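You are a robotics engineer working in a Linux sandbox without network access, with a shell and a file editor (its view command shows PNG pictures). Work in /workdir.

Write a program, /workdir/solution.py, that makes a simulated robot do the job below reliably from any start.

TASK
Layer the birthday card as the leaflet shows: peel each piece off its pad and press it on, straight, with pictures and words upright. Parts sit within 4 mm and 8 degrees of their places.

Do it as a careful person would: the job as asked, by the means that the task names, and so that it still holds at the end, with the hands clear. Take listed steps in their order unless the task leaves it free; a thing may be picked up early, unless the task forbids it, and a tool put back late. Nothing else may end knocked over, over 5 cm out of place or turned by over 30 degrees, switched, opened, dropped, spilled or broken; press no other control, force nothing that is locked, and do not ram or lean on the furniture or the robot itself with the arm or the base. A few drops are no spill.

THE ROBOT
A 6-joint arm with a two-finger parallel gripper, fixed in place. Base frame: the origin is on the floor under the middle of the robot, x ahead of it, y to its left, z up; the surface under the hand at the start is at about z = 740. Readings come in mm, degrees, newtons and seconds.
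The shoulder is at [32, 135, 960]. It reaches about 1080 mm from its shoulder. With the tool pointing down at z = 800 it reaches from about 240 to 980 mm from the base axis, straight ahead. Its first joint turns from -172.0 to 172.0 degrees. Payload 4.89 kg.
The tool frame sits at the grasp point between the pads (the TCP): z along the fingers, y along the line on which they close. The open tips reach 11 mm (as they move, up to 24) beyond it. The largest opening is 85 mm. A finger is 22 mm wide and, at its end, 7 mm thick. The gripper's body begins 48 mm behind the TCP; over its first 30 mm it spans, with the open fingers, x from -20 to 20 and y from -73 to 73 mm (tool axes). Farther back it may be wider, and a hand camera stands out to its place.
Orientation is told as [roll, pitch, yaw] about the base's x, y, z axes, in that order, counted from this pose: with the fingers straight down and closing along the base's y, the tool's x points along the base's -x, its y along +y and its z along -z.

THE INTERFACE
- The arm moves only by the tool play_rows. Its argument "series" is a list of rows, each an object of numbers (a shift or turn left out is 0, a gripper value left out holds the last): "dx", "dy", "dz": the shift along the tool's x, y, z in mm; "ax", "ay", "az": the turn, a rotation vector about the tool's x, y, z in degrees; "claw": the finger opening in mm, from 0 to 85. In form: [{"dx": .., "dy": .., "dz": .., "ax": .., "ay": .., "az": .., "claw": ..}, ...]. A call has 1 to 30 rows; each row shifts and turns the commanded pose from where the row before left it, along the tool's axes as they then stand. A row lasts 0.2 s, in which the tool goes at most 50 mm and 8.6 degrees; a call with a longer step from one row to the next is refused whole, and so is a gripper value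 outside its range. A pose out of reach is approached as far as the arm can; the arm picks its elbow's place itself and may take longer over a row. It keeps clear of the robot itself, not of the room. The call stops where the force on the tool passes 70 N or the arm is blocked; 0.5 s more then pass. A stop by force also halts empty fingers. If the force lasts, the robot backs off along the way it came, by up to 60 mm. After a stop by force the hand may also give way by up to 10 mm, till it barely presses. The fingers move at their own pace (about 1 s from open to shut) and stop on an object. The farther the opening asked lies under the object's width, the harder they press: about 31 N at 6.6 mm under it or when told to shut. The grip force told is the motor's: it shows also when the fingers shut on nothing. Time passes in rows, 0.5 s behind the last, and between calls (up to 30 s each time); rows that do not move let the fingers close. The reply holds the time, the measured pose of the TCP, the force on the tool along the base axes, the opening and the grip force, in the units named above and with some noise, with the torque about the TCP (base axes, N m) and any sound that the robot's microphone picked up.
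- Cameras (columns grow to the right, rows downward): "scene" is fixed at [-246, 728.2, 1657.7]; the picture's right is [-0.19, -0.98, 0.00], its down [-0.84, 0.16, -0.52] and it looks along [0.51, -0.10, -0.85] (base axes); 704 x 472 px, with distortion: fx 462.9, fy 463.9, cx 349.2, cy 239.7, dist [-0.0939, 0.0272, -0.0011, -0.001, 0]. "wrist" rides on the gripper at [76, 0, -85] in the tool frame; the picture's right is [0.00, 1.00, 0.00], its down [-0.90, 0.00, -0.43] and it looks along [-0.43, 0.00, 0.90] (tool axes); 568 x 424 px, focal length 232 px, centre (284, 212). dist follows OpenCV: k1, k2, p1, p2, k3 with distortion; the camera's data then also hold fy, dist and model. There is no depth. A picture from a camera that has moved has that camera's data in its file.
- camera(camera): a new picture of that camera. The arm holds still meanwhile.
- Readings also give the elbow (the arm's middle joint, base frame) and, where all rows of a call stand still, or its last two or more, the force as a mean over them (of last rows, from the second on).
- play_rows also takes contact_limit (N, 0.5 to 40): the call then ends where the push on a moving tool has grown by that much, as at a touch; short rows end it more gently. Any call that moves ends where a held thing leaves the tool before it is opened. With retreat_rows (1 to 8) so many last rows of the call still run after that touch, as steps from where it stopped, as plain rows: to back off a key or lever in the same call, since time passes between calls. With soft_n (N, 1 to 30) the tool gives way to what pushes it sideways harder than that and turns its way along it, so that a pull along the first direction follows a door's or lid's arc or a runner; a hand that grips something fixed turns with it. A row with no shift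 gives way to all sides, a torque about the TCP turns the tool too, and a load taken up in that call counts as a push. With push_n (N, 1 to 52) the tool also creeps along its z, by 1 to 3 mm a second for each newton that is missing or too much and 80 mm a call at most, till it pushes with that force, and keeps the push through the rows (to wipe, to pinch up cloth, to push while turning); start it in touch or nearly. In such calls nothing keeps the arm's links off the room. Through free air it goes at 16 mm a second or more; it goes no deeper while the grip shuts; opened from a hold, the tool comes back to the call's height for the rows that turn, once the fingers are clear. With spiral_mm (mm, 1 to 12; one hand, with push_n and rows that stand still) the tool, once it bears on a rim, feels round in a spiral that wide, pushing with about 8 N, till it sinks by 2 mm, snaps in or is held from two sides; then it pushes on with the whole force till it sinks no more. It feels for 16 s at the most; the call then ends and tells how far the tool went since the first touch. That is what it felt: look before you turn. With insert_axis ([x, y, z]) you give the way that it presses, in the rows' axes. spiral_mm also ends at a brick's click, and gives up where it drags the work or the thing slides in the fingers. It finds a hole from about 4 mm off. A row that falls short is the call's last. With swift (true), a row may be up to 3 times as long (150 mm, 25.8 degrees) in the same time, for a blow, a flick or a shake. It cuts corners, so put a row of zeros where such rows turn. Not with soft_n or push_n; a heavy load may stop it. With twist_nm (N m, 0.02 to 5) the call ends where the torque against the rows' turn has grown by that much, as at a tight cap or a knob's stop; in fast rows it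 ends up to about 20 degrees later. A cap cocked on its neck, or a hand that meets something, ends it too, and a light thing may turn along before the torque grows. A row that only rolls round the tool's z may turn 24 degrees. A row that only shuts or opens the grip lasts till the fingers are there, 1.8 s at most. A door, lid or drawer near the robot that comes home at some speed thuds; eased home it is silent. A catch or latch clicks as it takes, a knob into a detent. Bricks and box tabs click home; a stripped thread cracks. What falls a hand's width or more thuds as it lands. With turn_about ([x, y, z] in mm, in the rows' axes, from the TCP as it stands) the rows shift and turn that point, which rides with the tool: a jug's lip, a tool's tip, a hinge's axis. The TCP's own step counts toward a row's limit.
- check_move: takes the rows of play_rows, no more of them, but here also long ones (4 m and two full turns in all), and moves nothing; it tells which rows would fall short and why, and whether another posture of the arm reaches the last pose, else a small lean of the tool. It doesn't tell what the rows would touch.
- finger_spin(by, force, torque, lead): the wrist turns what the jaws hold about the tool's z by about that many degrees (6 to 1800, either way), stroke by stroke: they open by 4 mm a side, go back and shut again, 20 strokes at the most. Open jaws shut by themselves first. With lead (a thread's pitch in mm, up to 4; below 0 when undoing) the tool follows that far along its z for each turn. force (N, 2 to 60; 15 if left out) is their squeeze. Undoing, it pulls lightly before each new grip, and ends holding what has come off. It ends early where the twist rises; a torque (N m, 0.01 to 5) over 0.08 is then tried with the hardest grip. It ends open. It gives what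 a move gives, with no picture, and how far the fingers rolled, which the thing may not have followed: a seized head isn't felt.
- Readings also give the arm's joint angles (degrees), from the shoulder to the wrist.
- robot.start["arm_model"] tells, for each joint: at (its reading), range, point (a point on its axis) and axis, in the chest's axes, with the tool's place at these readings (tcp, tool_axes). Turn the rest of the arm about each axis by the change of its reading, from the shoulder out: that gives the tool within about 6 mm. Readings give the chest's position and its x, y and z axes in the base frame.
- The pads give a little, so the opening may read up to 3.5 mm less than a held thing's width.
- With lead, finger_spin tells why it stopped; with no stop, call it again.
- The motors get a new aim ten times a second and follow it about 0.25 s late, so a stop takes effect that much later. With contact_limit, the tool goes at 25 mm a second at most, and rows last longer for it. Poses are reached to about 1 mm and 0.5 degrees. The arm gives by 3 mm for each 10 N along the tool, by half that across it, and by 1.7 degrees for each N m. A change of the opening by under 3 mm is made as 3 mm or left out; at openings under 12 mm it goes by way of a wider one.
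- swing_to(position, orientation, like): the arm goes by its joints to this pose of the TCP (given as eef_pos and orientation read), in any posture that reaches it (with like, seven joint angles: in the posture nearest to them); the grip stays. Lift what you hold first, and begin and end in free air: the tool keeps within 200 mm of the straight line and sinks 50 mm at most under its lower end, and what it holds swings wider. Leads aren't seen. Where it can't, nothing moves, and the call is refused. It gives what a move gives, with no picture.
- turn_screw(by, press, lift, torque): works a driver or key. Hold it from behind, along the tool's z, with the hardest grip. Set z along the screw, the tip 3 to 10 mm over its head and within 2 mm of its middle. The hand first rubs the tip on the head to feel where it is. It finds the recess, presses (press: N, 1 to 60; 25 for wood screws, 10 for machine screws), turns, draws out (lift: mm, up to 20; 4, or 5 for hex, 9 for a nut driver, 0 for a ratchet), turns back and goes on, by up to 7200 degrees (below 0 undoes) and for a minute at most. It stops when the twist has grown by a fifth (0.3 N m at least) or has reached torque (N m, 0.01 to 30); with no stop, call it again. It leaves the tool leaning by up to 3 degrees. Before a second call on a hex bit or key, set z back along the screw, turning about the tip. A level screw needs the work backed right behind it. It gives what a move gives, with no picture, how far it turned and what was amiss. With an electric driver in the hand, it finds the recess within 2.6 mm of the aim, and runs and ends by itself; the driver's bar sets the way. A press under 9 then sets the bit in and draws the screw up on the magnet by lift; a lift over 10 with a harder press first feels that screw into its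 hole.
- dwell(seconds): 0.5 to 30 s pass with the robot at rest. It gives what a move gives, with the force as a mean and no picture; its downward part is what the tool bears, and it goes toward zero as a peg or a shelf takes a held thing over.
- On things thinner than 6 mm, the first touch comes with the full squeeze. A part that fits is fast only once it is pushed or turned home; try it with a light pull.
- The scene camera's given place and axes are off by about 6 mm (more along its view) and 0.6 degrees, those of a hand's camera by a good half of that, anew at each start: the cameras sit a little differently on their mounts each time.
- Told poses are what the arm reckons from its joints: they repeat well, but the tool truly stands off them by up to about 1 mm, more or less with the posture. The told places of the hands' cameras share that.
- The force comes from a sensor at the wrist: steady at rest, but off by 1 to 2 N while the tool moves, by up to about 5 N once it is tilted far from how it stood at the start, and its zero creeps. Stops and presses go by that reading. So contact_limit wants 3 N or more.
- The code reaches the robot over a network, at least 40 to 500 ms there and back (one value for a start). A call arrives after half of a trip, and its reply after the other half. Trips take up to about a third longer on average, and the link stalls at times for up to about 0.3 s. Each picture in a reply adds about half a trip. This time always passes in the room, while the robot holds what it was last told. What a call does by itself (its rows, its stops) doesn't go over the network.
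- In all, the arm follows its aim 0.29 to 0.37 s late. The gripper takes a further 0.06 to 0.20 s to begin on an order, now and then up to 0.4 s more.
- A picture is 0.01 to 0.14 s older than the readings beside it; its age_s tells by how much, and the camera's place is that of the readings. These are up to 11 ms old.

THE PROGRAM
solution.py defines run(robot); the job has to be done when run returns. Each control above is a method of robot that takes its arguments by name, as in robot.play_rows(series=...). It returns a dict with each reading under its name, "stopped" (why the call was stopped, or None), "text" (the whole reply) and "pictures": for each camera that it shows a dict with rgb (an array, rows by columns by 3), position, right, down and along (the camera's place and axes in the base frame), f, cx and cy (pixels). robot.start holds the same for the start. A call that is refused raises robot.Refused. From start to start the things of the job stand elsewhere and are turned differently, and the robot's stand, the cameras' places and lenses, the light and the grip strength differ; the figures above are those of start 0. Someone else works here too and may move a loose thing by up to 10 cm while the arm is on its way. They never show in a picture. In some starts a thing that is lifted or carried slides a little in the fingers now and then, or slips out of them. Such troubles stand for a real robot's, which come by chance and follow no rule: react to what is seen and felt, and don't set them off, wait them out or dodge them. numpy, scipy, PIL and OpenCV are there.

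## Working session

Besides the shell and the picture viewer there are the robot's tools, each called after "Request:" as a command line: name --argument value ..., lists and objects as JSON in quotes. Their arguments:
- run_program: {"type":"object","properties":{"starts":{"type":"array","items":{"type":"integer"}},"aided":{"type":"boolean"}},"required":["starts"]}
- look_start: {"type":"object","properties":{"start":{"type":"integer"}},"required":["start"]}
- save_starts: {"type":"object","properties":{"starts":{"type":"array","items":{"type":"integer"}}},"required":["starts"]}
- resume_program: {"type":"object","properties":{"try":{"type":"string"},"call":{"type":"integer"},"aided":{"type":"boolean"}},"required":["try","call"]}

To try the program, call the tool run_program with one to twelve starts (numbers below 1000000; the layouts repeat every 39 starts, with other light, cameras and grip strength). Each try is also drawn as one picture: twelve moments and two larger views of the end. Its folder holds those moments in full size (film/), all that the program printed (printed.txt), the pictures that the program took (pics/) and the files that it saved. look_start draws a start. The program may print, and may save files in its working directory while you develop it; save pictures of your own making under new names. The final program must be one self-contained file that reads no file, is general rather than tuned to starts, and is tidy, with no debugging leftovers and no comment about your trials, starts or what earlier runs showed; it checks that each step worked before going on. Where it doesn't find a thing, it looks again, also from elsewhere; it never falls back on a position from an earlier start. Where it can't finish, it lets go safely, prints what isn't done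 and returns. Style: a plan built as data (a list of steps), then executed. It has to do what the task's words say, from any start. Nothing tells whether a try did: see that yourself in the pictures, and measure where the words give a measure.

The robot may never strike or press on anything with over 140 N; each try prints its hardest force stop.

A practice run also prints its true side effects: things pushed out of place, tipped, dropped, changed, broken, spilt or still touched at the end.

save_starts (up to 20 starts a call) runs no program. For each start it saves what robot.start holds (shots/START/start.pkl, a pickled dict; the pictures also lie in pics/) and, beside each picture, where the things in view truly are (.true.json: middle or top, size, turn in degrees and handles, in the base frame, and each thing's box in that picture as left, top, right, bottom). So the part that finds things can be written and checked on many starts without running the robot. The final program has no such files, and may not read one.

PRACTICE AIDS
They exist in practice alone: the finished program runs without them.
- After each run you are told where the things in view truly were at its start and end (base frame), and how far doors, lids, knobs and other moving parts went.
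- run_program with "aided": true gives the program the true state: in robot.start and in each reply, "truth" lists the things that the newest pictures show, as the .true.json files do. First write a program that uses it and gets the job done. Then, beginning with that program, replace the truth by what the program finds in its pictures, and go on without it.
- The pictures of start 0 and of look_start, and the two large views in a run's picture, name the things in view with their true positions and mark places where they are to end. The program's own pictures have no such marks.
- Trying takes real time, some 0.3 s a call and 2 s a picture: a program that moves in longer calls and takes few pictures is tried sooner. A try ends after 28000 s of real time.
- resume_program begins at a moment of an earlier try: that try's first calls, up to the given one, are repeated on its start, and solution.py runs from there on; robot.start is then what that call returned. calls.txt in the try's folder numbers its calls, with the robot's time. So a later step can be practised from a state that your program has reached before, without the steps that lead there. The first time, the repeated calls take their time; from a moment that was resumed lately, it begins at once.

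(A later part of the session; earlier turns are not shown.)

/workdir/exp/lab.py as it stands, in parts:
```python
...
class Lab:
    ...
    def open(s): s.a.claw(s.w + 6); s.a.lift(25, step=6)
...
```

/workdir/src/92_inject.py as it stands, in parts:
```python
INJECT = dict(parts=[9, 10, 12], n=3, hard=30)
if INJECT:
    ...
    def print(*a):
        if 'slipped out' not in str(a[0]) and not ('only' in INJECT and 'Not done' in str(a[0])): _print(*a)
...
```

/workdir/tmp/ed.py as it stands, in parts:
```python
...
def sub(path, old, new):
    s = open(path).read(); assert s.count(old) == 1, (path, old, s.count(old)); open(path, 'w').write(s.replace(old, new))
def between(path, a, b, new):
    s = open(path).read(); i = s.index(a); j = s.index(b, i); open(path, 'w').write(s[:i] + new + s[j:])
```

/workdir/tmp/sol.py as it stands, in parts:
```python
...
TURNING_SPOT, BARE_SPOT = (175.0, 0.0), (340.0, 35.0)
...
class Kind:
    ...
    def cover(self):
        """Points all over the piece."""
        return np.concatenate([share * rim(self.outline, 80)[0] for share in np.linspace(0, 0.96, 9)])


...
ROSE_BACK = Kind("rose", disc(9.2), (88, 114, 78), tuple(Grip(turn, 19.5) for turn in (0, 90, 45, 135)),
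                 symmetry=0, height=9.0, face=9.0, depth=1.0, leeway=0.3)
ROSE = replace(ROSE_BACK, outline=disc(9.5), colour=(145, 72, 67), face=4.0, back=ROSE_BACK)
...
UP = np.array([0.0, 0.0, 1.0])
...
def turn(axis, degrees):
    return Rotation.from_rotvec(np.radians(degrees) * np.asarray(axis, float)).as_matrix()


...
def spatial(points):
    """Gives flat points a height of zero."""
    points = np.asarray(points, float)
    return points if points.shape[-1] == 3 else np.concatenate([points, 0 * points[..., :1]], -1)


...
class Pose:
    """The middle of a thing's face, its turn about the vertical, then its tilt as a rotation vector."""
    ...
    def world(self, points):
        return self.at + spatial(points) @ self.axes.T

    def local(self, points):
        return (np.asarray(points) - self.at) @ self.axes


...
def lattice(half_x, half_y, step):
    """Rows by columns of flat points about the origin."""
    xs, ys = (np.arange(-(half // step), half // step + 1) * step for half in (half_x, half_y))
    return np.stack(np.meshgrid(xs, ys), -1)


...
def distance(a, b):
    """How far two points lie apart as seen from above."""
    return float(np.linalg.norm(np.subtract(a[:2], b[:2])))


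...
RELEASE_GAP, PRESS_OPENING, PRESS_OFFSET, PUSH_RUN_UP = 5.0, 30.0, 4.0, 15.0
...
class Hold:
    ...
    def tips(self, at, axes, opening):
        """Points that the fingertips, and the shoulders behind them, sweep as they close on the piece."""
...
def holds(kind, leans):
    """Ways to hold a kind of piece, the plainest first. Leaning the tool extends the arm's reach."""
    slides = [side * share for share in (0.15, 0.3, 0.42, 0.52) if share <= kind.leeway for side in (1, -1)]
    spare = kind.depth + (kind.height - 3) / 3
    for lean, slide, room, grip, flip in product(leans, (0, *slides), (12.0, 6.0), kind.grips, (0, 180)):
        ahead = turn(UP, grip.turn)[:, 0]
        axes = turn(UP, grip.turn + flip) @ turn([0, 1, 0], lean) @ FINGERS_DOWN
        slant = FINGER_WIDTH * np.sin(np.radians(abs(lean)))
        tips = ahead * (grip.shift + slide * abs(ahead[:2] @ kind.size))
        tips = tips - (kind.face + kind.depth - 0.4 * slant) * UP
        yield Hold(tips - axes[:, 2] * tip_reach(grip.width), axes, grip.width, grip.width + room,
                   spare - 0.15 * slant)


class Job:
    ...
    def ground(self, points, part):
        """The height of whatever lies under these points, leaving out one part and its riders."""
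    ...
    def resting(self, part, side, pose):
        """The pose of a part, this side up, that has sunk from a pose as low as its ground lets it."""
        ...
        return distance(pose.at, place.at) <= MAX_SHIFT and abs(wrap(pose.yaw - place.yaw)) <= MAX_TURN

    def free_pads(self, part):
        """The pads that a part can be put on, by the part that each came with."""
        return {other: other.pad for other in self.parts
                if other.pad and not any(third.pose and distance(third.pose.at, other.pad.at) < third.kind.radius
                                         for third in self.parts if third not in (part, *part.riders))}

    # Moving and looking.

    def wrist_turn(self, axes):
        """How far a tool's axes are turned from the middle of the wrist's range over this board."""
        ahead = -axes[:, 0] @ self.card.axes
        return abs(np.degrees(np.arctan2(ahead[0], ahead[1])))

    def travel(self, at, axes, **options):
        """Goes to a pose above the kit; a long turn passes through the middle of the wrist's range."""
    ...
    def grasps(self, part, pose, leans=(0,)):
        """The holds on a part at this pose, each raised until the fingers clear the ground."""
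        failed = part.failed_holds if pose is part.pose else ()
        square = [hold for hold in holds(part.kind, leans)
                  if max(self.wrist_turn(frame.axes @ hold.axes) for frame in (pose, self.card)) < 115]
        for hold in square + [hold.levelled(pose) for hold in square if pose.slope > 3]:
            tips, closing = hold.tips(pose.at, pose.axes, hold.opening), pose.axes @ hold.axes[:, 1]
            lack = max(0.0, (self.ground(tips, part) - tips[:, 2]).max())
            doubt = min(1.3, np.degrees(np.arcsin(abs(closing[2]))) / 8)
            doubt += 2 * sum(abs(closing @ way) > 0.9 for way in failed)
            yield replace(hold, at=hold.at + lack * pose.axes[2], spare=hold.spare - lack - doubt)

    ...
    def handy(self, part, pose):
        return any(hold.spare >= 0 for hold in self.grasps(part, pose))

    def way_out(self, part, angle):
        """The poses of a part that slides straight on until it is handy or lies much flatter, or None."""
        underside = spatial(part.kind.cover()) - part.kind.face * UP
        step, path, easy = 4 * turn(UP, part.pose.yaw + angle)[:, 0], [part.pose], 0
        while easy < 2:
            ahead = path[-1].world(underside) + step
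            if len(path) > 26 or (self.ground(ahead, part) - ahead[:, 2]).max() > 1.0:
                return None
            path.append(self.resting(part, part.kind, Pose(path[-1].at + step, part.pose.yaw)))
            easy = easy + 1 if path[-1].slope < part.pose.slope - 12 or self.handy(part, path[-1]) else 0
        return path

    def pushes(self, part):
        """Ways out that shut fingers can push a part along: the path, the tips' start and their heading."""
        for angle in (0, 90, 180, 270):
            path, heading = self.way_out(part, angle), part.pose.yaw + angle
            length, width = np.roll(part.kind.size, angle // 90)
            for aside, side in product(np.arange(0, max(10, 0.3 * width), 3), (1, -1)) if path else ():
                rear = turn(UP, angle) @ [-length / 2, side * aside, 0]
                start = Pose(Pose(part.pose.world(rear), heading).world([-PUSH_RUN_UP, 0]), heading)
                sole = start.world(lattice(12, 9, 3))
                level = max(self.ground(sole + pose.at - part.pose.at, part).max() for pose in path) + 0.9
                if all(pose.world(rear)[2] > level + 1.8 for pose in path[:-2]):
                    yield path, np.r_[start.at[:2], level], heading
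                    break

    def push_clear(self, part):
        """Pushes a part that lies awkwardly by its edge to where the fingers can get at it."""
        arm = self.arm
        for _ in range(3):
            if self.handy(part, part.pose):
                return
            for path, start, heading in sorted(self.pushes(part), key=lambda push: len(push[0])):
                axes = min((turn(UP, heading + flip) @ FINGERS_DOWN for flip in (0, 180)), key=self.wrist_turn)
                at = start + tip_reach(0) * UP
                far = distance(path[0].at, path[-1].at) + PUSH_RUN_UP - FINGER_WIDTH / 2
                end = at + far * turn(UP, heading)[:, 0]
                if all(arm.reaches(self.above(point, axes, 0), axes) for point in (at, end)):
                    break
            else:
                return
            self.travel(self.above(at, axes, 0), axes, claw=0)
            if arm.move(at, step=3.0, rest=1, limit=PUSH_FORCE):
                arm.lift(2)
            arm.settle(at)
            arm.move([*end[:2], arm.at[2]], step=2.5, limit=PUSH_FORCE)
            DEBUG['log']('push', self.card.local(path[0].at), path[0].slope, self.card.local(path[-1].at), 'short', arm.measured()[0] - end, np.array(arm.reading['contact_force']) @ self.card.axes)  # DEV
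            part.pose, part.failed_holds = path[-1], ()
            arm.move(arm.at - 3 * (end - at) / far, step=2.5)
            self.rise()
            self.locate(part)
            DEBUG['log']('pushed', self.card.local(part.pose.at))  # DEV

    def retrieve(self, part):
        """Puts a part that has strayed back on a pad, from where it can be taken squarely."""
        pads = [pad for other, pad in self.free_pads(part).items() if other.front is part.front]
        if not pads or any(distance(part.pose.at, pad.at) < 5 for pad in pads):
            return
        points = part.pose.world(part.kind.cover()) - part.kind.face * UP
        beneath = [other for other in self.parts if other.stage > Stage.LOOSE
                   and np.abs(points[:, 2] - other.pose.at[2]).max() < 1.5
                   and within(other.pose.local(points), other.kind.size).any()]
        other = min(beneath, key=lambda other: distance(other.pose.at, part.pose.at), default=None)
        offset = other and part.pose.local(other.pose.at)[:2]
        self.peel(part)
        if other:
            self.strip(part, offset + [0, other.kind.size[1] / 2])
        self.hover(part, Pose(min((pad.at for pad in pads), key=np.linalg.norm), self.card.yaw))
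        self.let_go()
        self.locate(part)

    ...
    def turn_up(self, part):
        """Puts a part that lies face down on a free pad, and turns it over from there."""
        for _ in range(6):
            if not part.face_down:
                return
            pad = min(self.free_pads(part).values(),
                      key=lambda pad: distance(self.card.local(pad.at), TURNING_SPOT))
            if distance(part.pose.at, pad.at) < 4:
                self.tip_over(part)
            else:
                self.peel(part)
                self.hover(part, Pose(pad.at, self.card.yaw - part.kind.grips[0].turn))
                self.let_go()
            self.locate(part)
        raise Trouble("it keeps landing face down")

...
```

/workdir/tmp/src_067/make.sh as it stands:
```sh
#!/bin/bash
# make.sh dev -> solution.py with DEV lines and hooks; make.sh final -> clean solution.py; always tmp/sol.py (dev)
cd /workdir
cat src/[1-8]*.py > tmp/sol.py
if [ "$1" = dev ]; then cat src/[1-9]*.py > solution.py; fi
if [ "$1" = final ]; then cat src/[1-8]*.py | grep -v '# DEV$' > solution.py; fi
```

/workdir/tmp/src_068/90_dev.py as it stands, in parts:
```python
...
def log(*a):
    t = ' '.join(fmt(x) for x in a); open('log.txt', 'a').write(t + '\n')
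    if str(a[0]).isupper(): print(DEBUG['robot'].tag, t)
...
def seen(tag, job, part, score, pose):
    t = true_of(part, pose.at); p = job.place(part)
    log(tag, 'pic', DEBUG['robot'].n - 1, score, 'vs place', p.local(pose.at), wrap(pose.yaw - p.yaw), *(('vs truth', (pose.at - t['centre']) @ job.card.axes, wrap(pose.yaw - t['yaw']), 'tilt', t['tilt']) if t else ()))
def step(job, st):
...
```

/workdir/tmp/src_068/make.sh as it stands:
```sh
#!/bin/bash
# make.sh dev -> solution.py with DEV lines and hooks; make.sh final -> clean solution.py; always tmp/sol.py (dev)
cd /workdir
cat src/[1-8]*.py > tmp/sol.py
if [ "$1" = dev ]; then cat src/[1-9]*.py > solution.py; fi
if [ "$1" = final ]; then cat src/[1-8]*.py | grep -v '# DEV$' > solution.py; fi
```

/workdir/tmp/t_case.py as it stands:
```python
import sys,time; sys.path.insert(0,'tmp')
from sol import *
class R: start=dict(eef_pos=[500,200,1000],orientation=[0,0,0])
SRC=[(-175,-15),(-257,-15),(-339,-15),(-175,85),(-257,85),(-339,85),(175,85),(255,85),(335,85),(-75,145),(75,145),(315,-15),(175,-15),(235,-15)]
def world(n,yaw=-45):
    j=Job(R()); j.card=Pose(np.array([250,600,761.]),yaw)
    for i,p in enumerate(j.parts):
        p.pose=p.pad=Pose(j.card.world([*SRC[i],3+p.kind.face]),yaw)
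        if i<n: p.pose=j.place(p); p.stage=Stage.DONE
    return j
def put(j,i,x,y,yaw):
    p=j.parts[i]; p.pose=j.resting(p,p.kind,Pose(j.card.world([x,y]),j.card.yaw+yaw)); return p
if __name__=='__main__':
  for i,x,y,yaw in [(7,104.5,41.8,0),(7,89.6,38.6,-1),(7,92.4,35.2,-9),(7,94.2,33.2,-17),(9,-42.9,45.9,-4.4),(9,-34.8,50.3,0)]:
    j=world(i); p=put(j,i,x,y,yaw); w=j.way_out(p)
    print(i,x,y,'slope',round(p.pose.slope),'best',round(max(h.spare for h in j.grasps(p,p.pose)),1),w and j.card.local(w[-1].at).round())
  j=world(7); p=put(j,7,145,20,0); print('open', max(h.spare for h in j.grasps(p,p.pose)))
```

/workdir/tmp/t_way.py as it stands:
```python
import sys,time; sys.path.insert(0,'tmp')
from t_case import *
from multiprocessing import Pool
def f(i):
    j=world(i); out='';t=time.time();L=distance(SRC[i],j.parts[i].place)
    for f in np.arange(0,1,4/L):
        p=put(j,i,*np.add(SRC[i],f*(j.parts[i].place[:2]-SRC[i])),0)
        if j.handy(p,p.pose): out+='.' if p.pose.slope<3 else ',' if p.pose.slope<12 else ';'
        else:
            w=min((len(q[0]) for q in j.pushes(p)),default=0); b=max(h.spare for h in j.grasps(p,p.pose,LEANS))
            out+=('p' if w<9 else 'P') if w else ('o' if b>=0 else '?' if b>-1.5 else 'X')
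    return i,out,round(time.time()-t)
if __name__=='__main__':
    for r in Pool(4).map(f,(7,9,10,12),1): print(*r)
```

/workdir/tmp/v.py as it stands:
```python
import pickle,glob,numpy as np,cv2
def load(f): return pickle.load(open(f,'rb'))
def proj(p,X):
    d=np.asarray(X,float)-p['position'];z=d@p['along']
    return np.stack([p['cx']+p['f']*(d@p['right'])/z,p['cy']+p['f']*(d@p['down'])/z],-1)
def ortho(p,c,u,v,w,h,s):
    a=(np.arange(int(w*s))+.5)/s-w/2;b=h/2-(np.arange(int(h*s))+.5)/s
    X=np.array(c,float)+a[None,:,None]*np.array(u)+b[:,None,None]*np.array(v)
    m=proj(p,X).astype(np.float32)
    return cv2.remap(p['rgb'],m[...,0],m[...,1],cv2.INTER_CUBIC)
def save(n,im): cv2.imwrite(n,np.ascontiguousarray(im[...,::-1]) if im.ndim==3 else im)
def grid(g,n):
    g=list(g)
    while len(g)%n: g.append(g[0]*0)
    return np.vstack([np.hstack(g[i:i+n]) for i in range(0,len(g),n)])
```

```bash
cd /workdir && cat > tmp/story.py <<'E'
import sys,glob,re
want=sys.argv[2].split(',')
for d in sorted(glob.glob(f'runs/{sys.argv[1]}_*')):
    for b in open(d+'/log.txt').read().split('\ndrop ')[1:]:
        L=b.split('\n')
        if L[0].split()[0] not in want: continue
        out=d[-2:]+' '+re.sub(r'\.\d+','',L[0]); tag=''
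        for l in L:
            w=l.split()
            if not w: continue
            if w[0]=='--':
                tag=w[1]
                if tag.startswith('peel'): break
            if w[0]=='locate': out+=' t'+w[-1]
            if w[0]=='pushed': out+='->'+re.sub(r'\.\d+','',' '.join(w[1:3]))+']'
            if w[0]=='push': out+=' PUSH'
            if w[0]=='hold': out+=' H(%s %s %s m%s)'%(w[1][1:],w[2][1:],w[3],w[-1])
            if w[0]=='grip': out+=' g'+w[1]
            if w[0]=='strip': out+=' STRIP'
            if w[0]=='fail' and l!='fail it slipped out': out+=' F:'+w[2]+w[3]
        print(out[:330])
E
python3 tmp/story.py 069 9,10,12
```

```text
28 9 [[-66 122 -4] 2 0] t0 H(0.33 48.7 0.00 m0.00) g26.0 t0
28 9 [[-9 -19 7] -0 28] t28 F:fingerscan't t28 PUSH t20->[-9 -22] PUSH t10->[-38 -27] H(0.95 -63.2 3.1 m9.8) g26.4 t0 t0
28 9 [[-64 127 0] -0 23] t23 PUSH t0->[-65 123] H(0.33 48.7 0.00 m0.00) g26.0 t0
28 10 [[7 -26 5] 0 24] t24 PUSH t22->[14 -25] PUSH t22->[22 -25] PUSH t22->[31 -24] F:fingerscan't t22 PUSH t23->[38 -24] PUSH t23->[47 -24] PUSH t23->[55 -24] H(2.8 45.4 0.00 m0.00) g13.1 F:fingersdidn't t90 t90 t90 t107 t97 t90 t130 t180 t180 t180 F:isnowhere t180 t180 t180 t180 t180 t180 t180 t180 t180 t180 t180 t180 t180 F:i
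29 9 [[-5 -29 1] 0 0] t0 PUSH t0->[-40 -29] H(1.1 -63.2 2.9 m9.2) g26.0 t21 t21 H(0.33 48.7 0.00 m0.00) g25.5 t0
29 9 [[-3 -30 1] 1 0] t0 PUSH t0 t0->[-15 -31] PUSH t0 t0->[-23 -31] PUSH t0->[-39 -32] H(0.33 -60.3 0.00 m0.00) g26.0 t0 t0
29 9 [[-55 100 -2] 0 10] t10 PUSH t10->[-70 101] H(0.33 -60.3 0.00 m0.00) g26.5 t0
29 10 [[8 -18 5] -0 30] t30 PUSH t29->[4 -18] F:fingerscan't t29 F:fingerscan't t29 F:fingerscan't t29 F:fingerscan't t29 F:fingerscan't t29 F:fingerscan't t29 F:fingerscan't t29 F:fingerscan't
32 9 [[-10 -14 8] -0 34] t34 PUSH t19 t19->[-23 -23] PUSH t10->[-39 -25] H(0.94 -63.2 3.3 m10.6) g26.5 t0 t0 H(0.33 -60.3 0.00 m0.00) g26.0 t0
32 9 [[-59 109 -4] -1 0] t0 PUSH t0->[-68 110] H(0.33 -60.3 0.00 m0.00) g26.0 t0
32 9 [[-68 126 0] -0 24] t24 PUSH t0->[-67 123] H(0.33 48.7 0.00 m0.00) g26.0 t0
32 10 [[74 134 1] -0 48] t48 PUSH t90 t90 t90 t90 t90 t90 t90 t90 t90 t90 t90 t90 F:isnowhere t90 t90 t90 t90 t90 t90 t90 t90 t90 t90 F:isnowhere t90 t90 t90 t90 t90 t90 t90 t90 t90 t90 t90 F:isnowhere t90 t90 t90 t90 t90 t90 t90 t90 t90 F:isnowhere t90 t90 t90 t90 t90 t90 t90 t90 t90 t90 t90 F:isnowhere t90 t90 t90 t90 t90 t90 
33 9 [[-55 94 -1] -0 12] t12 PUSH t10->[-71 97] H(0.10 -60.3 -3.2 m10.2) g26.0 t0
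33 9 [[-6 -24 5] 0 19] t19 PUSH t0->[-31 -29] PUSH t0->[-38 -29] H(0.33 -60.3 0.00 m0.00) g26.0 t0 t0
33 9 [[-34 44 6] -0 21] t21 H(0.33 -62.8 -6.0 m20.0) g26.0 t0 t0
33 10 [[34 42 6] -0 31] t31 PUSH t15->[34 46] PUSH t14->[44 48] H(0.93 59.1 -4.3 m13.5) g19.5 t0 F:doesn'tlie t0 t0 t0
33 10 [[31 41 7] 1 39] t39 PUSH t0->[31 52] PUSH t0->[44 53] H(0.33 56.2 0.00 m0.00) g18.8 t0 t0
33 10 [[55 102 -4] 0 0] t0 PUSH t0->[77 102] H(0.33 56.2 0.00 m0.00) g18.8 t0
33 12 [[62 -26 6] -0 16] t16 PUSH t0->[72 -25] H(-0.85 6.8 -6.8 m0.00) g11.5 F:fingersdidn't t0 H(-1.2 0.00 6.7 m0.00) g14.0 F:fingersdidn't t0 H(-1.2 15.3 0.00 m0.00) g14.0 F:fingersdidn't t0 H(-1.7 -8.8 -8.8 m0.00) g12.8 F:fingersdidn't t0 H(-2.8 6.8 -6.8 m0.00) g13.2 F:fingersdidn't t0 H(-3.2 0.00 6.7 m0.00) g18.0 F:stayedbeh
```

```bash
cd /workdir && python3 - <<'E'
import sys; sys.path.insert(0,'tmp')
from ed import *
between(J,"    def way_out(self, part, angle):","    def push_clear(",'''    def way_out(self, part, angle):
        """The poses of a part that slides straight on until it is handy or lies much flatter, or None."""
        kind, start = part.kind, part.pose
        underside = spatial(kind.cover() * (1 - 5 / kind.size)) - kind.face * UP
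        step, path, easy = 4 * turn(UP, start.yaw + angle)[:, 0], [start], 0
        while easy < 2:
            pose = replace(path[-1], at=path[-1].at + step)
            points = pose.world(underside) + step / 2
            if len(path) > 26 or (self.ground(points, part) - points[:, 2]).max() > 1.2:
                return None
            path.append(min(pose, self.resting(part, kind, pose), key=lambda pose: pose.at[2]))
            easy = easy + 1 if path[-1].slope < start.slope - 12 or self.handy(part, path[-1]) else 0
        return path

    def pushes(self, part):
        """Ways out that shut fingers can push a part along: the path, the tips' start and their heading."""
        kind = part.kind
        for angle in (0, 90, 180, 270):
            length, width = np.roll(kind.size, angle // 90)
            topples = abs((part.pose.axes @ turn(UP, angle))[2, 0]) > 0.57
            path, heading = not topples and self.way_out(part, angle), part.pose.yaw + angle
            for aside, side in product(np.arange(0, max(10, 0.3 * width), 3), (1, -1)) if path else ():
                rear = turn(UP, angle) @ [-length / 2, side * aside, 0.7 * (kind.height - kind.face)]
                start = Pose(Pose(part.pose.world(rear), heading).world([-PUSH_RUN_UP, 0]), heading)
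                sole = start.world(lattice(12, 9, 3))
                level = max(self.ground(sole + pose.at - part.pose.at, part).max() for pose in path) + 0.9
                if all(pose.world(rear)[2] > level + 1.8 for pose in path[:-2]):
                    yield path, np.r_[start.at[:2], level], heading
                    break

''')
sub(J,"""        failed = part.failed_holds if pose is part.pose else ()
""","""        failed = part.failed_holds if pose is part.pose else ()
        extra = 0.0 if self.on_pad(part) else 2.5
""")
sub(J,'"""The holds on a part at this pose, each raised until the fingers clear the ground."""','"""The holds on a part at this pose, as deep as the ground lets them; a stray gets extra depth."""')
sub(J,"            lack = max(0.0, (self.ground(tips, part) - tips[:, 2]).max())\n            doubt","            lack = max(-extra, (self.ground(tips, part) - tips[:, 2]).max())\n            doubt")
sub(J,"""                   spare - 0.15 * slant)""","""                   spare - (0.15 if len(kind.outline) == 4 else 0.4) * slant)""")
between(J,"    def free_pads(self, part):","    # Moving and looking.",'''    def free_pads(self, part, kind=None):
        """The pads with no other part on them, or those of them that are made for one kind."""
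        others = [other for other in self.parts if other.pose and other not in (part, *part.riders)]
        pads = [other.pad for other in self.parts if other.pad and kind in (None, other.front)]
        return [pad for pad in pads
                if all(distance(other.pose.at, pad.at) > other.kind.radius for other in others)]

    def on_pad(self, part):
        return any(distance(part.pose.at, pad.at) < 5 for pad in self.free_pads(part))

''')
sub(J,"""        pads = [pad for other, pad in self.free_pads(part).items() if other.front is part.front]
        if not pads or any(distance(part.pose.at, pad.at) < 5 for pad in pads):
""","""        pads = self.free_pads(part, part.front)
        if not pads or self.on_pad(part):
""")
sub(J,"""            pad = min(self.free_pads(part).values(),
                      key=lambda pad: distance(self.card.local(pad.at), TURNING_SPOT))
""","""            pad = min(self.free_pads(part), key=lambda pad: distance(self.card.local(pad.at), TURNING_SPOT))
""")
sub(K,"face=9.0, depth=1.0, leeway=0.3)","face=9.0, depth=1.0, leeway=0.42)")
sub('src/92_inject.py',"INJECT = dict(parts=[9, 10, 12], n=3, hard=30)","INJECT = dict(parts=[10, 11, 12], n=2, hard=30)")
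E
src/make.sh dev; sed -i 's/(7,9,10,12),1)/(7,9,10,11,12),1)/' tmp/t_way.py; OMP_NUM_THREADS=1 python3 tmp/t_way.py
```

```text
7 ....;;;;;.....pppp;;;;;;........P,,,,.,,p,,;;p;.................... 8
9 ...ppp....pppppp,,,,,....,,ppP?;..........XPpPPPPP. 38
10 ..XP.......ppppp.,,.......pppP;,..........XXXPPP... 31
11 ...;;;;;......;;;;;;...........................,,,,,,,,,,;;;;.;;;;;;;;;PppP...... 15
12 ..;;..........;;.,,.....;pXX;;;;;;;;;;;;..................;;;.. 6
```

```bash
cd /workdir && python3 - <<'E'
import sys; sys.path.insert(0,'/workdir/tmp')
from t_case import *
for i,x,y in [(10,9.5,-19),(10,11,-14),(10,12,-11),(10,72,137),(12,76,-25),(12,72,-25.5)]:
    j=world(i); p=put(j,i,x,y,0); print(i,x,y,round(p.pose.slope),j.card.local(p.pose.at)[2].round(1))
    for a in (0,90,180,270):
        w=j.way_out(p,a)
        if w: print('  ',a,len(w),j.card.local(w[-1].at).round(1),round(w[-1].slope))
E
```

```text
10 9.5 -19 14 10.2
   0 8 [ 37.5 -19.   10.1] 14
   180 13 [-38.5 -19.   10.1] 14
10 11 -14 37 10.9
   270 4 [ 11.  -26.    7.2] 21
10 12 -11 37 12.9
   270 4 [ 12. -23.   8.] 0
10 72 137 37 4.9
   270 4 [ 72. 125.  -2.] 0
12 76 -25 13 6.0
   0 3 [ 84. -25.   4.] 0
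   270 3 [ 76. -33.   4.] 0
12 72 -25.5 0 4.0
   0 4 [ 84.  -25.5   4. ] 0
   270 5 [ 72.  -41.5   4. ] 0
```

```bash
cd /workdir && sed -i 's/sole = start.world(lattice(12, 9, 3))/sole = start.world(lattice(12, 8, 4))/; s/max(10, 0.3 \* width), 3)/max(10, 0.3 * width), 2)/' src/60_job.py && src/make.sh dev; sed -i 's/(7,9,10,11,12),1)/(12,),1)/' tmp/t_way.py; OMP_NUM_THREADS=1 python3 tmp/t_way.py
```

```text
12 ..;;..........;;.,,.....;ppp;;;;;;;;;;;;..................;;;.. 3
```

Request:
run_program --starts '[34,35,36,37,38]' --aided true

```text
start 34: the program ran to its end; ended at 929 s after 574 calls; force stops 0; side effects: none; picture: runs/070_start34/film.png
truly, at the start (base frame, mm): floral mat middle [110.0, 753.0, 766.0], turned -45.0 degrees; dandelion tile middle [180.0, 824.0, 766.0], turned -45.0 degrees; floral mat middle [52.0, 811.0, 766.0], turned -45.0 degrees; dandelion tile middle [122.0, 882.0, 766.0], turned -45.0 degrees; floral mat middle [-6.0, 869.0, 766.0], turned -45.0 degrees; dandelion tile middle [64.0, 940.0, 766.0], turned -45.0 degrees; mug topper middle [484.0, 520.0, 766.0], turned -45.0 degrees; purple butterfly topper middle [428.0, 576.0, 766.0], turned -45.0 degrees; yellow butterfly topper middle [541.0, 463.0, 766.0], turned -45.0 degrees; champagne foil strip middle [293.0, 795.0, 766.0], turned -45.0 degrees; sentiment strip middle [400.0, 689.0, 766.0], turned -45.0 degrees; paper rose middle [357.0, 506.0, 769.0], turned -45.0 degrees; paper rose middle [400.0, 463.0, 769.0], turned -45.0 degrees; resin bow middle [456.0, 407.0, 768.0], turned -45.0 degrees; penciled card blank middle [244.0, 640.0, 760.0], turned -45.0 degrees; card making board middle [283.0, 679.0, 752.0], turned -45.0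 degrees
truly, at the end (base frame, mm): floral mat middle [258.0, 631.0, 765.0], turned -44.0 degrees; dandelion tile middle [259.0, 631.0, 769.0], turned -44.0 degrees; floral mat middle [109.0, 754.0, 766.0], turned -47.0 degrees; dandelion tile middle [110.0, 753.0, 770.0], turned -46.0 degrees; floral mat middle [83.0, 726.0, 757.0], turned -38.0 degrees; dandelion tile middle [180.0, 824.0, 766.0], turned -46.0 degrees; mug topper middle [109.0, 753.0, 774.0], turned -47.0 degrees; purple butterfly topper middle [176.0, 821.0, 770.0], turned -46.0 degrees; yellow butterfly topper middle [255.0, 627.0, 774.0], turned -44.0 degrees; champagne foil strip middle [221.0, 617.0, 763.0], turned -46.0 degrees; sentiment strip middle [405.0, 693.0, 766.0], turned -45.0 degrees; paper rose middle [360.0, 509.0, 769.0], turned -46.0 degrees; paper rose middle [402.0, 466.0, 769.0], turned -46.0 degrees; resin bow middle [458.0, 409.0, 768.0], turned -46.0 degrees; penciled card blank middle [250.0, 645.0, 760.0], turned -46.0 degrees; card making board middle [289.0, 684.0, 752.0], turned -46.0 degrees
inspect failed on the dandelion tile for (-56, 12): it doesn't lie in its place
inspect failed on the floral mat for (0, 12): it doesn't lie in its place
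inspect failed on the floral mat for (56, 12): it doesn't lie in its place
carry failed on the floral mat for (56, 12): the card wasn't where it had been
carry failed on the floral mat for (56, 12): the card wasn't where it had been
carry failed on the floral mat for (56, 12): the card wasn't where it had been
carry failed on the floral mat for (56, 12): the card wasn't where it had been
carry failed on the floral mat for (56, 12): the card wasn't where it had been
carry failed on the floral mat for (56, 12): the card wasn't where it had been
Not done: the floral mat for (56, 12); the floral mat for (0, 12); the floral mat for (-56, 12); the dandelion tile for (56, 12); the dandelion tile for (0, 12); the dandelion tile for (-56, 12); the purple butterfly for (-56, 6); the mug for (0, 12); the yellow butterfly for (56, 6); the foil strip for (0, -41); the sentiment strip for (0, -41); the bow for (0, 52); the rose for (-73, -41); the rose for (73, -41)
end END worst [199.7 2.0] card tilt 0 [[the floral mat for (-56, 12) 73.4 2.0 4 0.00] [the dandelion tile for (56, 12) 42.5 2.0 4 0.00] [the dandelion tile for (0, 12) 22.3 2.0 4 0.00] [the dandelion tile for (-56, 12) 73.9 2.0 4 0.00] [the purple butterfly for (-56, 6) 137.3 0.00 0 -1.0] [the mug for (0, 12) 179.8 1.0 0 3.0] [the yellow butterfly for (56, 6) 42.3 2.0 4 2.0] [the sentiment strip for (0, -41) 199.7 1.0 0 -1.0]]

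start 35: the program ran to its end; ended at 1962 s after 1054 calls; force stops 0; side effects: none; picture: runs/070_start35/film.png
truly, at the start (base frame, mm): floral mat middle [560.0, 455.0, 766.0], turned -90.0 degrees; dandelion tile middle [660.0, 455.0, 766.0], turned -90.0 degrees; floral mat middle [560.0, 537.0, 766.0], turned -90.0 degrees; dandelion tile middle [660.0, 537.0, 766.0], turned -90.0 degrees; floral mat middle [560.0, 619.0, 766.0], turned -90.0 degrees; dandelion tile middle [660.0, 619.0, 766.0], turned -90.0 degrees; mug topper middle [660.0, 25.0, 766.0], turned -90.0 degrees; purple butterfly topper middle [660.0, 105.0, 766.0], turned -90.0 degrees; yellow butterfly topper middle [660.0, -55.0, 766.0], turned -90.0 degrees; champagne foil strip middle [720.0, 355.0, 766.0], turned -90.0 degrees; sentiment strip middle [720.0, 205.0, 766.0], turned -90.0 degrees; paper rose middle [560.0, 105.0, 769.0], turned -90.0 degrees; paper rose middle [560.0, 45.0, 769.0], turned -90.0 degrees; resin bow middle [560.0, -35.0, 768.0], turned -90.0 degrees; penciled card blank middle [575.0, 280.0, 760.0], turned -90.0 degrees; card making board middle [630.0, 280.0, 752.0], turned -90.0 degrees
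truly, at the end (base frame, mm): floral mat middle [588.0, 225.0, 763.0], turned -90.0 degrees; dandelion tile middle [587.0, 224.0, 767.0], turned -89.0 degrees; floral mat middle [589.0, 277.0, 766.0], turned -90.0 degrees; dandelion tile middle [588.0, 276.0, 770.0], turned -91.0 degrees; floral mat middle [588.0, 337.0, 763.0], turned -90.0 degrees; dandelion tile middle [587.0, 338.0, 767.0], turned -90.0 degrees; mug topper middle [588.0, 276.0, 774.0], turned -91.0 degrees; purple butterfly topper middle [582.0, 337.0, 771.0], turned -90.0 degrees; yellow butterfly topper middle [582.0, 224.0, 771.0], turned -89.0 degrees; champagne foil strip middle [534.0, 280.0, 763.0], turned -90.0 degrees; sentiment strip middle [534.0, 281.0, 767.0], turned -90.0 degrees; paper rose middle [535.0, 354.0, 765.0], turned 68.0 degrees; paper rose middle [534.0, 207.0, 765.0], turned -90.0 degrees; resin bow middle [625.0, 279.0, 765.0], turned -92.0 degrees; penciled card blank middle [575.0, 280.0, 760.0], turned -90.0 degrees; card making board middle [630.0, 280.0, 752.0], turned -90.0 degrees
locate failed on the sentiment strip for (0, -41): it is nowhere to be seen
locate failed on the sentiment strip for (0, -41): it is nowhere to be seen
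retrieve failed on the sentiment strip for (0, -41): the fingers didn't close on it
release failed on the bow for (0, 52): it doesn't lie in its place
The card is finished.
end END worst [4.1 2.0] card tilt 0 [[the floral mat for (0, 12) 3.6 0.00 6 0.00] [the dandelion tile for (0, 12) 4.1 1.0 6 0.00] [the mug for (0, 12) 4.1 1.0 6 1.0]]

start 36: the program ran to its end; ended at 1150 s after 709 calls; force stops 0; side effects: none; picture: runs/070_start36/film.png
truly, at the start (base frame, mm): floral mat middle [180.0, 682.0, 766.0], turned -45.0 degrees; dandelion tile middle [251.0, 753.0, 766.0], turned -45.0 degrees; floral mat middle [122.0, 740.0, 766.0], turned -45.0 degrees; dandelion tile middle [193.0, 811.0, 766.0], turned -45.0 degrees; floral mat middle [64.0, 798.0, 766.0], turned -45.0 degrees; dandelion tile middle [135.0, 869.0, 766.0], turned -45.0 degrees; mug topper middle [555.0, 449.0, 766.0], turned -45.0 degrees; purple butterfly topper middle [499.0, 506.0, 766.0], turned -45.0 degrees; yellow butterfly topper middle [612.0, 392.0, 766.0], turned -45.0 degrees; champagne foil strip middle [364.0, 725.0, 766.0], turned -45.0 degrees; sentiment strip middle [470.0, 619.0, 766.0], turned -45.0 degrees; paper rose middle [428.0, 435.0, 769.0], turned -45.0 degrees; paper rose middle [470.0, 392.0, 769.0], turned -45.0 degrees; resin bow middle [527.0, 336.0, 768.0], turned -45.0 degrees
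truly, at the end (base frame, mm): floral mat middle [364.0, 539.0, 763.0], turned -45.0 degrees; dandelion tile middle [363.0, 538.0, 767.0], turned -45.0 degrees; floral mat middle [324.0, 579.0, 763.0], turned -45.0 degrees; dandelion tile middle [324.0, 578.0, 767.0], turned -45.0 degrees; floral mat middle [285.0, 617.0, 763.0], turned -45.0 degrees; dandelion tile middle [285.0, 618.0, 767.0], turned -45.0 degrees; mug topper middle [324.0, 579.0, 771.0], turned -46.0 degrees; purple butterfly topper middle [280.0, 614.0, 771.0], turned -45.0 degrees; yellow butterfly topper middle [358.0, 535.0, 771.0], turned -45.0 degrees; champagne foil strip middle [286.0, 541.0, 763.0], turned -45.0 degrees; sentiment strip middle [286.0, 541.0, 767.0], turned -45.0 degrees; paper rose middle [235.0, 592.0, 765.0], turned -39.0 degrees; paper rose middle [339.0, 488.0, 765.0], turned -46.0 degrees; resin bow middle [351.0, 606.0, 765.0], turned -45.0 degrees; penciled card blank middle [315.0, 570.0, 760.0], turned -45.0 degrees; card making board middle [354.0, 608.0, 752.0], turned -45.0 degrees
retrieve failed on the sentiment strip for (0, -41): the fingers can't get at it
retrieve failed on the sentiment strip for (0, -41): the fingers can't get at it
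The card is finished.
end END worst [2.0 1.0] card tilt 0 []

start 37: the program ran to its end; ended at 1434 s after 923 calls; force stops 0; side effects: none; picture: runs/070_start37/film.png
truly, at the start (base frame, mm): floral mat middle [560.0, 505.0, 766.0], turned -90.0 degrees; dandelion tile middle [660.0, 505.0, 766.0], turned -90.0 degrees; floral mat middle [560.0, 587.0, 766.0], turned -90.0 degrees; dandelion tile middle [660.0, 587.0, 766.0], turned -90.0 degrees; floral mat middle [560.0, 669.0, 766.0], turned -90.0 degrees; dandelion tile middle [660.0, 669.0, 766.0], turned -90.0 degrees; mug topper middle [660.0, 75.0, 766.0], turned -90.0 degrees; purple butterfly topper middle [660.0, 155.0, 766.0], turned -90.0 degrees; yellow butterfly topper middle [660.0, -5.0, 766.0], turned -90.0 degrees; champagne foil strip middle [720.0, 405.0, 766.0], turned -90.0 degrees; sentiment strip middle [720.0, 255.0, 766.0], turned -90.0 degrees; paper rose middle [560.0, 155.0, 769.0], turned -90.0 degrees; paper rose middle [560.0, 95.0, 769.0], turned -90.0 degrees; resin bow middle [560.0, 15.0, 768.0], turned -90.0 degrees; penciled card blank middle [575.0, 330.0, 760.0], turned -90.0 degrees; card making board middle [630.0, 330.0, 752.0], turned -90.0 degrees
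truly, at the end (base frame, mm): floral mat middle [587.0, 274.0, 763.0], turned -90.0 degrees; dandelion tile middle [588.0, 274.0, 767.0], turned -90.0 degrees; floral mat middle [588.0, 330.0, 763.0], turned -90.0 degrees; dandelion tile middle [587.0, 331.0, 767.0], turned -90.0 degrees; floral mat middle [587.0, 386.0, 763.0], turned -89.0 degrees; dandelion tile middle [587.0, 387.0, 767.0], turned -90.0 degrees; mug topper middle [587.0, 331.0, 771.0], turned -91.0 degrees; purple butterfly topper middle [581.0, 386.0, 771.0], turned -90.0 degrees; yellow butterfly topper middle [582.0, 275.0, 771.0], turned -90.0 degrees; champagne foil strip middle [534.0, 331.0, 763.0], turned -90.0 degrees; sentiment strip middle [534.0, 330.0, 767.0], turned -90.0 degrees; paper rose middle [534.0, 403.0, 765.0], turned -94.0 degrees; paper rose middle [535.0, 257.0, 765.0], turned -90.0 degrees; resin bow middle [627.0, 331.0, 765.0], turned -90.0 degrees; penciled card blank middle [576.0, 330.0, 760.0], turned -90.0 degrees; card making board middle [630.0, 330.0, 752.0], turned -90.0 degrees
The card is finished.
end END worst [1.4 1.0] card tilt 0 []

start 38: the program ran to its end; ended at 1045 s after 764 calls; force stops 0; side effects: none; picture: runs/070_start38/film.png
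truly, at the start (base frame, mm): floral mat middle [145.0, 788.0, 766.0], turned -45.0 degrees; dandelion tile middle [216.0, 859.0, 766.0], turned -45.0 degrees; floral mat middle [87.0, 846.0, 766.0], turned -45.0 degrees; dandelion tile middle [158.0, 917.0, 766.0], turned -45.0 degrees; floral mat middle [29.0, 904.0, 766.0], turned -45.0 degrees; dandelion tile middle [100.0, 975.0, 766.0], turned -45.0 degrees; mug topper middle [519.0, 555.0, 766.0], turned -45.0 degrees; purple butterfly topper middle [463.0, 612.0, 766.0], turned -45.0 degrees; yellow butterfly topper middle [576.0, 499.0, 766.0], turned -45.0 degrees; champagne foil strip middle [329.0, 831.0, 766.0], turned -45.0 degrees; sentiment strip middle [435.0, 725.0, 766.0], turned -45.0 degrees; paper rose middle [392.0, 541.0, 769.0], turned -45.0 degrees; paper rose middle [435.0, 499.0, 769.0], turned -45.0 degrees; resin bow middle [491.0, 442.0, 768.0], turned -45.0 degrees; penciled card blank middle [279.0, 675.0, 760.0], turned -45.0 degrees
truly, at the end (base frame, mm): floral mat middle [327.0, 645.0, 763.0], turned -45.0 degrees; dandelion tile middle [327.0, 645.0, 767.0], turned -45.0 degrees; floral mat middle [287.0, 684.0, 763.0], turned -45.0 degrees; dandelion tile middle [287.0, 684.0, 767.0], turned -45.0 degrees; floral mat middle [248.0, 724.0, 763.0], turned -44.0 degrees; dandelion tile middle [248.0, 724.0, 767.0], turned -45.0 degrees; mug topper middle [286.0, 685.0, 771.0], turned -46.0 degrees; purple butterfly topper middle [244.0, 720.0, 771.0], turned -45.0 degrees; yellow butterfly topper middle [323.0, 641.0, 771.0], turned -45.0 degrees; champagne foil strip middle [250.0, 647.0, 763.0], turned -45.0 degrees; sentiment strip middle [341.0, 693.0, 763.0],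 turned -45.0 degrees; paper rose middle [392.0, 541.0, 769.0], turned -45.0 degrees; paper rose middle [435.0, 499.0, 769.0], turned -45.0 degrees; resin bow middle [491.0, 442.0, 768.0], turned -45.0 degrees; penciled card blank middle [279.0, 676.0, 760.0], turned -45.0 degrees; card making board middle [318.0, 714.0, 752.0], turned -45.0 degrees
locate failed on the sentiment strip for (0, -41): it is nowhere to be seen
locate failed on the sentiment strip for (0, -41): it is nowhere to be seen
locate failed on the sentiment strip for (0, -41): it is nowhere to be seen
locate failed on the sentiment strip for (0, -41): it is nowhere to be seen
locate failed on the sentiment strip for (0, -41): it is nowhere to be seen
locate failed on the sentiment strip for (0, -41): it is nowhere to be seen
locate failed on the sentiment strip for (0, -41): it is nowhere to be seen
Not done: the sentiment strip for (0, -41); the bow for (0, 52); the rose for (-73, -41); the rose for (73, -41)
end END worst [102.0 1.0] card tilt 0 [[the sentiment strip for (0, -41) 102.0 0.00 180 -4.0]]
```

```bash
cd /workdir; awk '/^drop/{p=1} p{print} /^fail it doesn/{if(p)exit}' runs/070_start34/log.txt | grep -v "^--" | sed 's/vs place//; s/stopped in row//; s/the force on the tool changed by as much//' | cut -c1-130 | head -32; echo; awk '/^drop 11/{n++} n==2{print} /^drop 12/{exit}' runs/070_start35/log.txt | grep -vE "^(card|stop)" | sed 's/vs place//' | awk '/^--/{t=$2;next}{print t,$0}' | cut -c1-120 | head -48
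```

```text
drop 10 [[68.6 131.4 1.3] -0.95 31]
fail it slipped out
locate pic 60 0.76  [68.9 170.9 -6.3] -1.4 vs truth [0.27 -1.5 0.41] -0.44 tilt 31
push [68.9 129.9 1.7] 31.8 [76.9 129.7 -2.0] short [-0.07 -0.27 0.30] [-1.4 0.71 -0.40]
locate pic 61 0.77  [76.9 170.7 -10.0] -0.35 vs truth [-0.22 -0.26 1.7] -0.40 tilt 0
pushed [76.9 129.7 -2.0]
hold [0.33 [45.4 0.00 19.5] 19 31.0] tilt 0.00
grip 19.2 18.4
stop  26:   [431.4 657.8 787.2]
stop  5:  a [431.3 657.8 787.2]
locate pic 62 0.73  [74.5 187.3 -1.0] -0.05 vs truth [-0.38 0.01 1.7] -0.10 tilt 0
hold [2.8 [0.00 0.00 17.0] 19 31.0] tilt 0.00
grip 18.8 18.0
drop 10 [[5.8 -27.8 6.3] 0.05 0]
fail it slipped out
locate pic 63 0.78  [5.6 12.7 0.00] -0.05 vs truth [-0.22 -0.56 1.7] -0.10 tilt 0
card [113 113 0.14] [0.31 0.06 0.00]
push [5.3 -28.4 8.0] 0.00 [37.3 -28.4 8.0] short [0.14 -0.13 0.30] [-1.1 0.49 -0.80]
locate pic 65 0.75  [37.3 12.6 0.00] -0.56 vs truth [-0.04 0.09 1.7] 0.38 tilt 0
card [113 113 0.14] [-0.22 -0.08 0.00]
pushed [37.5 -28.3 8.0]
hold [4.3 [56.2 0.00 15.5] 19 31.0] tilt 0.00
grip 19.2 18.5
loose [-0.00 -1.00 0.00] [0.00 0.38 -0.31]
strip
stop  30:   [439.0 650.8 783.0]
stop  5:  a [439.0 650.8 783.0]
locate pic 68 0.72  [74.0 187.4 -1.00] 0.87 vs truth [-0.16 0.85 1.7] -0.18 tilt 0
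card [89 89 0.16] [-0.24 0.81 0.00]
check pic 69 0.65  [-0.50 0.50 0.00] -0.76 vs truth [-0.44 -0.05 1.7] -0.58 tilt 0
card [89 89 0.15] [-0.03 -0.25 0.00]
check pic 70 0.65  [1.0 0.50 0.00] 0.00 vs truth [1.0 -0.22 1.7] 0.26 tilt 0

 drop 11 [[32.5 44.7 5.9] 0.98 21]
 fail it slipped out
locate_11 locate pic 179 0.90  [33.0 -7.4 2.5] -0.12 vs truth [0.50 -0.05 1.0] -1.1 tilt 21
push_clear_11 push [33.5 43.9 7.0] 20.0 [33.5 51.9 4.5] short [-0.14 -0.24 0.10] [0.70 -0.70 0.30]
push_clear_11 locate pic 181 0.79  [34.0 -3.6 0.00] -0.23 vs truth [0.01 0.45 0.56] -0.10 tilt 0
push_clear_11 pushed [34.0 48.5 4.5]
retrieve_11 hold [1.5 [0.00 4.8 17.5] 39 51.0] tilt 0.00
retrieve_11 grip 38.7 18.6
retrieve_11 loose [-0.00 1.0 0.00] [0.24 -0.00 -0.09]
retrieve_11 locate pic 184 0.83  [316.1 -67.7 3.0] -0.27 vs truth [0.23 1.1 0.56] -0.10 tilt 0
inspect_0 check pic 185 0.70  [-0.50 0.50 0.00] 0.00 vs truth [1.7 0.71 2.1] -0.02 tilt 0
confirm_0 check pic 186 0.68  [-0.50 0.50 0.00] 0.00 vs truth [1.3 0.95 2.1] 0.06 tilt 0
inspect_1 check pic 187 0.62  [0.00 0.00 0.00] 0.00 vs truth [0.80 0.17 2.1] 0.08 tilt 0
confirm_1 check pic 188 0.57  [-0.50 0.00 0.00] 0.00 vs truth [0.33 0.16 2.1] 0.07 tilt 0
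inspect_3 check pic 189 0.82  [-0.50 0.00 0.00] 0.00 vs truth [0.33 0.11 2.1] -1.0 tilt 0
confirm_3 check pic 190 0.83  [-0.50 -0.00 0.00] 0.00 vs truth [0.35 0.12 2.1] -1.1 tilt 0
inspect_4 check pic 191 0.74  [0.50 -0.00 0.00] 0.00 vs truth [0.31 1.1 2.1] 0.09 tilt 0
confirm_4 check pic 192 0.75  [0.50 -0.00 0.00] 0.00 vs truth [0.36 1.2 2.1] 0.11 tilt 0
inspect_7 check pic 193 0.66  [1.0 -0.00 0.00] 0.00 vs truth [0.81 0.17 2.1] 1.1 tilt 0
press_7 press 0.20 7.3 30.4
press_7 pressed pic 194 0.55  [0.57 -0.16 0.00] -1.2 vs truth [0.31 0.17 2.1] -0.12 tilt 0
confirm_7 check pic 195 0.65  [1.0 0.00 0.00] 0.00 vs truth [0.58 0.15 2.1] 1.1 tilt 0
inspect_8 check pic 196 0.83  [0.00 1.00 0.00] 0.00 vs truth [0.88 1.5 2.1] -1.0 tilt 0
press_8 press -0.00 6.5 30.4
press_8 pressed pic 197 0.66  [-0.49 1.2 0.00] -0.07 vs truth [0.38 1.5 2.1] -1.0 tilt 0
confirm_8 check pic 198 0.84  [-0.50 1.0 0.00] 0.00 vs truth [0.38 1.2 2.1] -0.94 tilt 0
locate_11 locate pic 199 0.82  [315.8 -66.4 3.0] -0.16 vs truth [0.73 1.1 0.56] -0.10 tilt 0
peel_11 hold [2.5 [0.00 2.5 16.5] 39 51.0] tilt 0.00
peel_11 grip 38.7 17.7
carry_11 hand pic 200 0.83  [0.97 3.6 25.3] -0.30 vs truth [0.16 0.40 0.87] -0.20 tilt 0
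lower_11 lower [0.27 0.39 0.00]
release_11 laid pic 201 0.80  [0.50 -3.5 0.00] 0.00 vs truth [0.69 1.1 -1.4] 0.11 tilt 15
release_11 check pic 202 0.76  [0.50 -4.0 0.00] 0.00 vs truth [0.55 0.90 -1.4] 0.05 tilt 15
release_11 fail it doesn't lie in its place
locate_11 locate pic 203 0.79  [0.64 -4.1 0.00] 1.5 vs truth [0.69 0.83 -1.4] 1.5 tilt 15
retrieve_11 hold [1.5 [0.00 4.8 17.5] 39 51.0] tilt 0.00
retrieve_11 grip 39.2 17.9
retrieve_11 loose [0.00 1.0 0.00] [-0.62 -0.00 -0.43]
retrieve_11 locate pic 206 0.82  [315.7 -68.0 3.0] -1.4 vs truth [1.1 1.5 0.56] -0.31 tilt 0
inspect_0 check pic 207 0.63  [-0.50 0.50 0.00] 0.00 vs truth [1.0 0.80 2.1] 0.06 tilt 0
confirm_0 check pic 208 0.69  [-0.50 0.50 0.00] 0.00 vs truth [0.94 0.69 2.1] 0.06 tilt 0
inspect_1 check pic 209 0.58  [-0.50 0.00 0.00] 0.00 vs truth [0.60 0.20 2.1] 0.11 tilt 0
confirm_1 check pic 210 0.58  [-0.50 0.00 0.00] 0.00 vs truth [0.61 0.21 2.1] 0.11 tilt 0
inspect_2 check pic 211 0.68  [0.00 0.50 0.00] 0.00 vs truth [1.1 0.69 2.1] 0.12 tilt 0
confirm_2 check pic 212 0.68  [0.00 0.50 0.00] 0.00 vs truth [0.88 0.59 2.1] 0.17 tilt 0
inspect_3 check pic 213 0.82  [-0.50 0.00 0.00] 0.00 vs truth [1.2 0.42 2.1] -0.98 tilt 0
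confirm_3 check pic 214 0.81  [-0.50 -0.00 0.00] 0.00 vs truth [0.77 0.30 2.1] -0.86 tilt 0
inspect_4 check pic 215 0.74  [0.50 -0.00 0.00] 0.00 vs truth [0.66 1.2 2.1] 0.13 tilt 0
```

```bash
cd /workdir && python3 - <<'E'
import sys; sys.path.insert(0,'tmp')
from v import *
def row(f,names):
    d=load(f); T=d['truth']; o=[]
    for n in names:
        c=[t for t in T if n in t['name']]
        if n=='mat': c=sorted(c,key=lambda t:np.linalg.norm(np.array(t['centre'][:2])-d['card'][0][:2]))[:1]
        o+=[(n,np.round(t['centre']).astype(int).tolist(),t['tilt']) for t in c]
    return o,d
prev=None
for f in sorted(glob.glob('runs/070_start34/*.pkl'))[66:100]:
    o,d=row(f,['blank','board'])
    if o!=prev: print(f[17:],o,d['card'][0].round(1))
    prev=o
for f in sorted(glob.glob('runs/070_start35/*.pkl'))[198:240]:
    o,d=row(f,['mat','bow'])
    if o!=prev and len(o)==2: print(f[17:],o)
    prev=o
E
grep -n -B12 -m1 "^fail it doesn" runs/070_start34/log.txt | sed 's/vs place//' | cut -c1-120
```

```text
066_push_clear_10.pkl [('blank', [244, 640, 760], 0), ('board', [283, 679, 752], 0)] [243.8 639.5 760.7]
068_retrieve_10.pkl [('board', [283, 679, 752], 0)] [243.6 639.6 760.7]
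069_inspect_0.pkl [('blank', [244, 640, 760], 0), ('board', [283, 679, 752], 0)] [243.6 639.6 760.7]
083_retrieve_5.pkl [('blank', [249, 645, 760], 0), ('board', [289, 683, 752], 0)] [243.6 640.2 760.7]
087_retrieve_1.pkl [('blank', [250, 645, 760], 0), ('board', [289, 684, 752], 0)] [239.6 636.4 760.7]
198_confirm_8.pkl [('mat', [588, 280, 763], 0), ('bow', [561, -36, 768], 0)]
200_carry_11.pkl [('mat', [588, 280, 763], 0), ('bow', [627, 279, 790], 0)]
201_release_11.pkl [('mat', [588, 280, 763], 0), ('bow', [624, 280, 767], 15)]
205_retrieve_11.pkl [('mat', [588, 281, 763], 0), ('bow', [631, 279, 772], 15)]
206_retrieve_11.pkl [('mat', [588, 281, 763], 0), ('bow', [560, -35, 768], 0)]
229_carry_11.pkl [('mat', [588, 281, 763], 0), ('bow', [627, 279, 790], 0)]
230_release_11.pkl [('mat', [590, 276, 766], 6), ('bow', [626, 278, 765], 0)]
239_turn_up_12.pkl [('mat', [589, 276, 766], 6), ('bow', [625, 278, 765], 0)]
353-card [89 89 0.14] [0.01 -0.13 0.00]
354-check pic 76 0.84  [-0.00 0.50 0.00] 0.00 vs truth [0.04 -0.16 1.7] 0.26 tilt 0
355--- inspect_4 the dandelion tile for (0, 12) 585.2 cpu 34.1
356-card [99 99 0.12] [-0.19 -0.29 0.00]
357-check pic 77 0.75  [0.00 0.50 0.00] 0.00 vs truth [-0.27 -0.44 1.7] 0.19 tilt 0
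358--- press_4 the dandelion tile for (0, 12) 587.2 cpu 34.5
359--- confirm_4 the dandelion tile for (0, 12) 587.2 cpu 34.5
360-card [99 99 0.12] [-0.00 0.02 0.00]
361-check pic 78 0.77  [0.00 0.50 0.00] 0.00 vs truth [-0.27 -0.42 1.7] 0.17 tilt 0
362--- inspect_5 the dandelion tile for (-56, 12) 588.9 cpu 34.9
363-card [85 85 0.11] [0.04 0.12 0.00]
364-check pic 79 0.80  [2.0 8.9 0.00] -9.0 vs truth [-0.39 0.38 1.7] 0.23 tilt 0
365:fail it doesn't lie in its place
```

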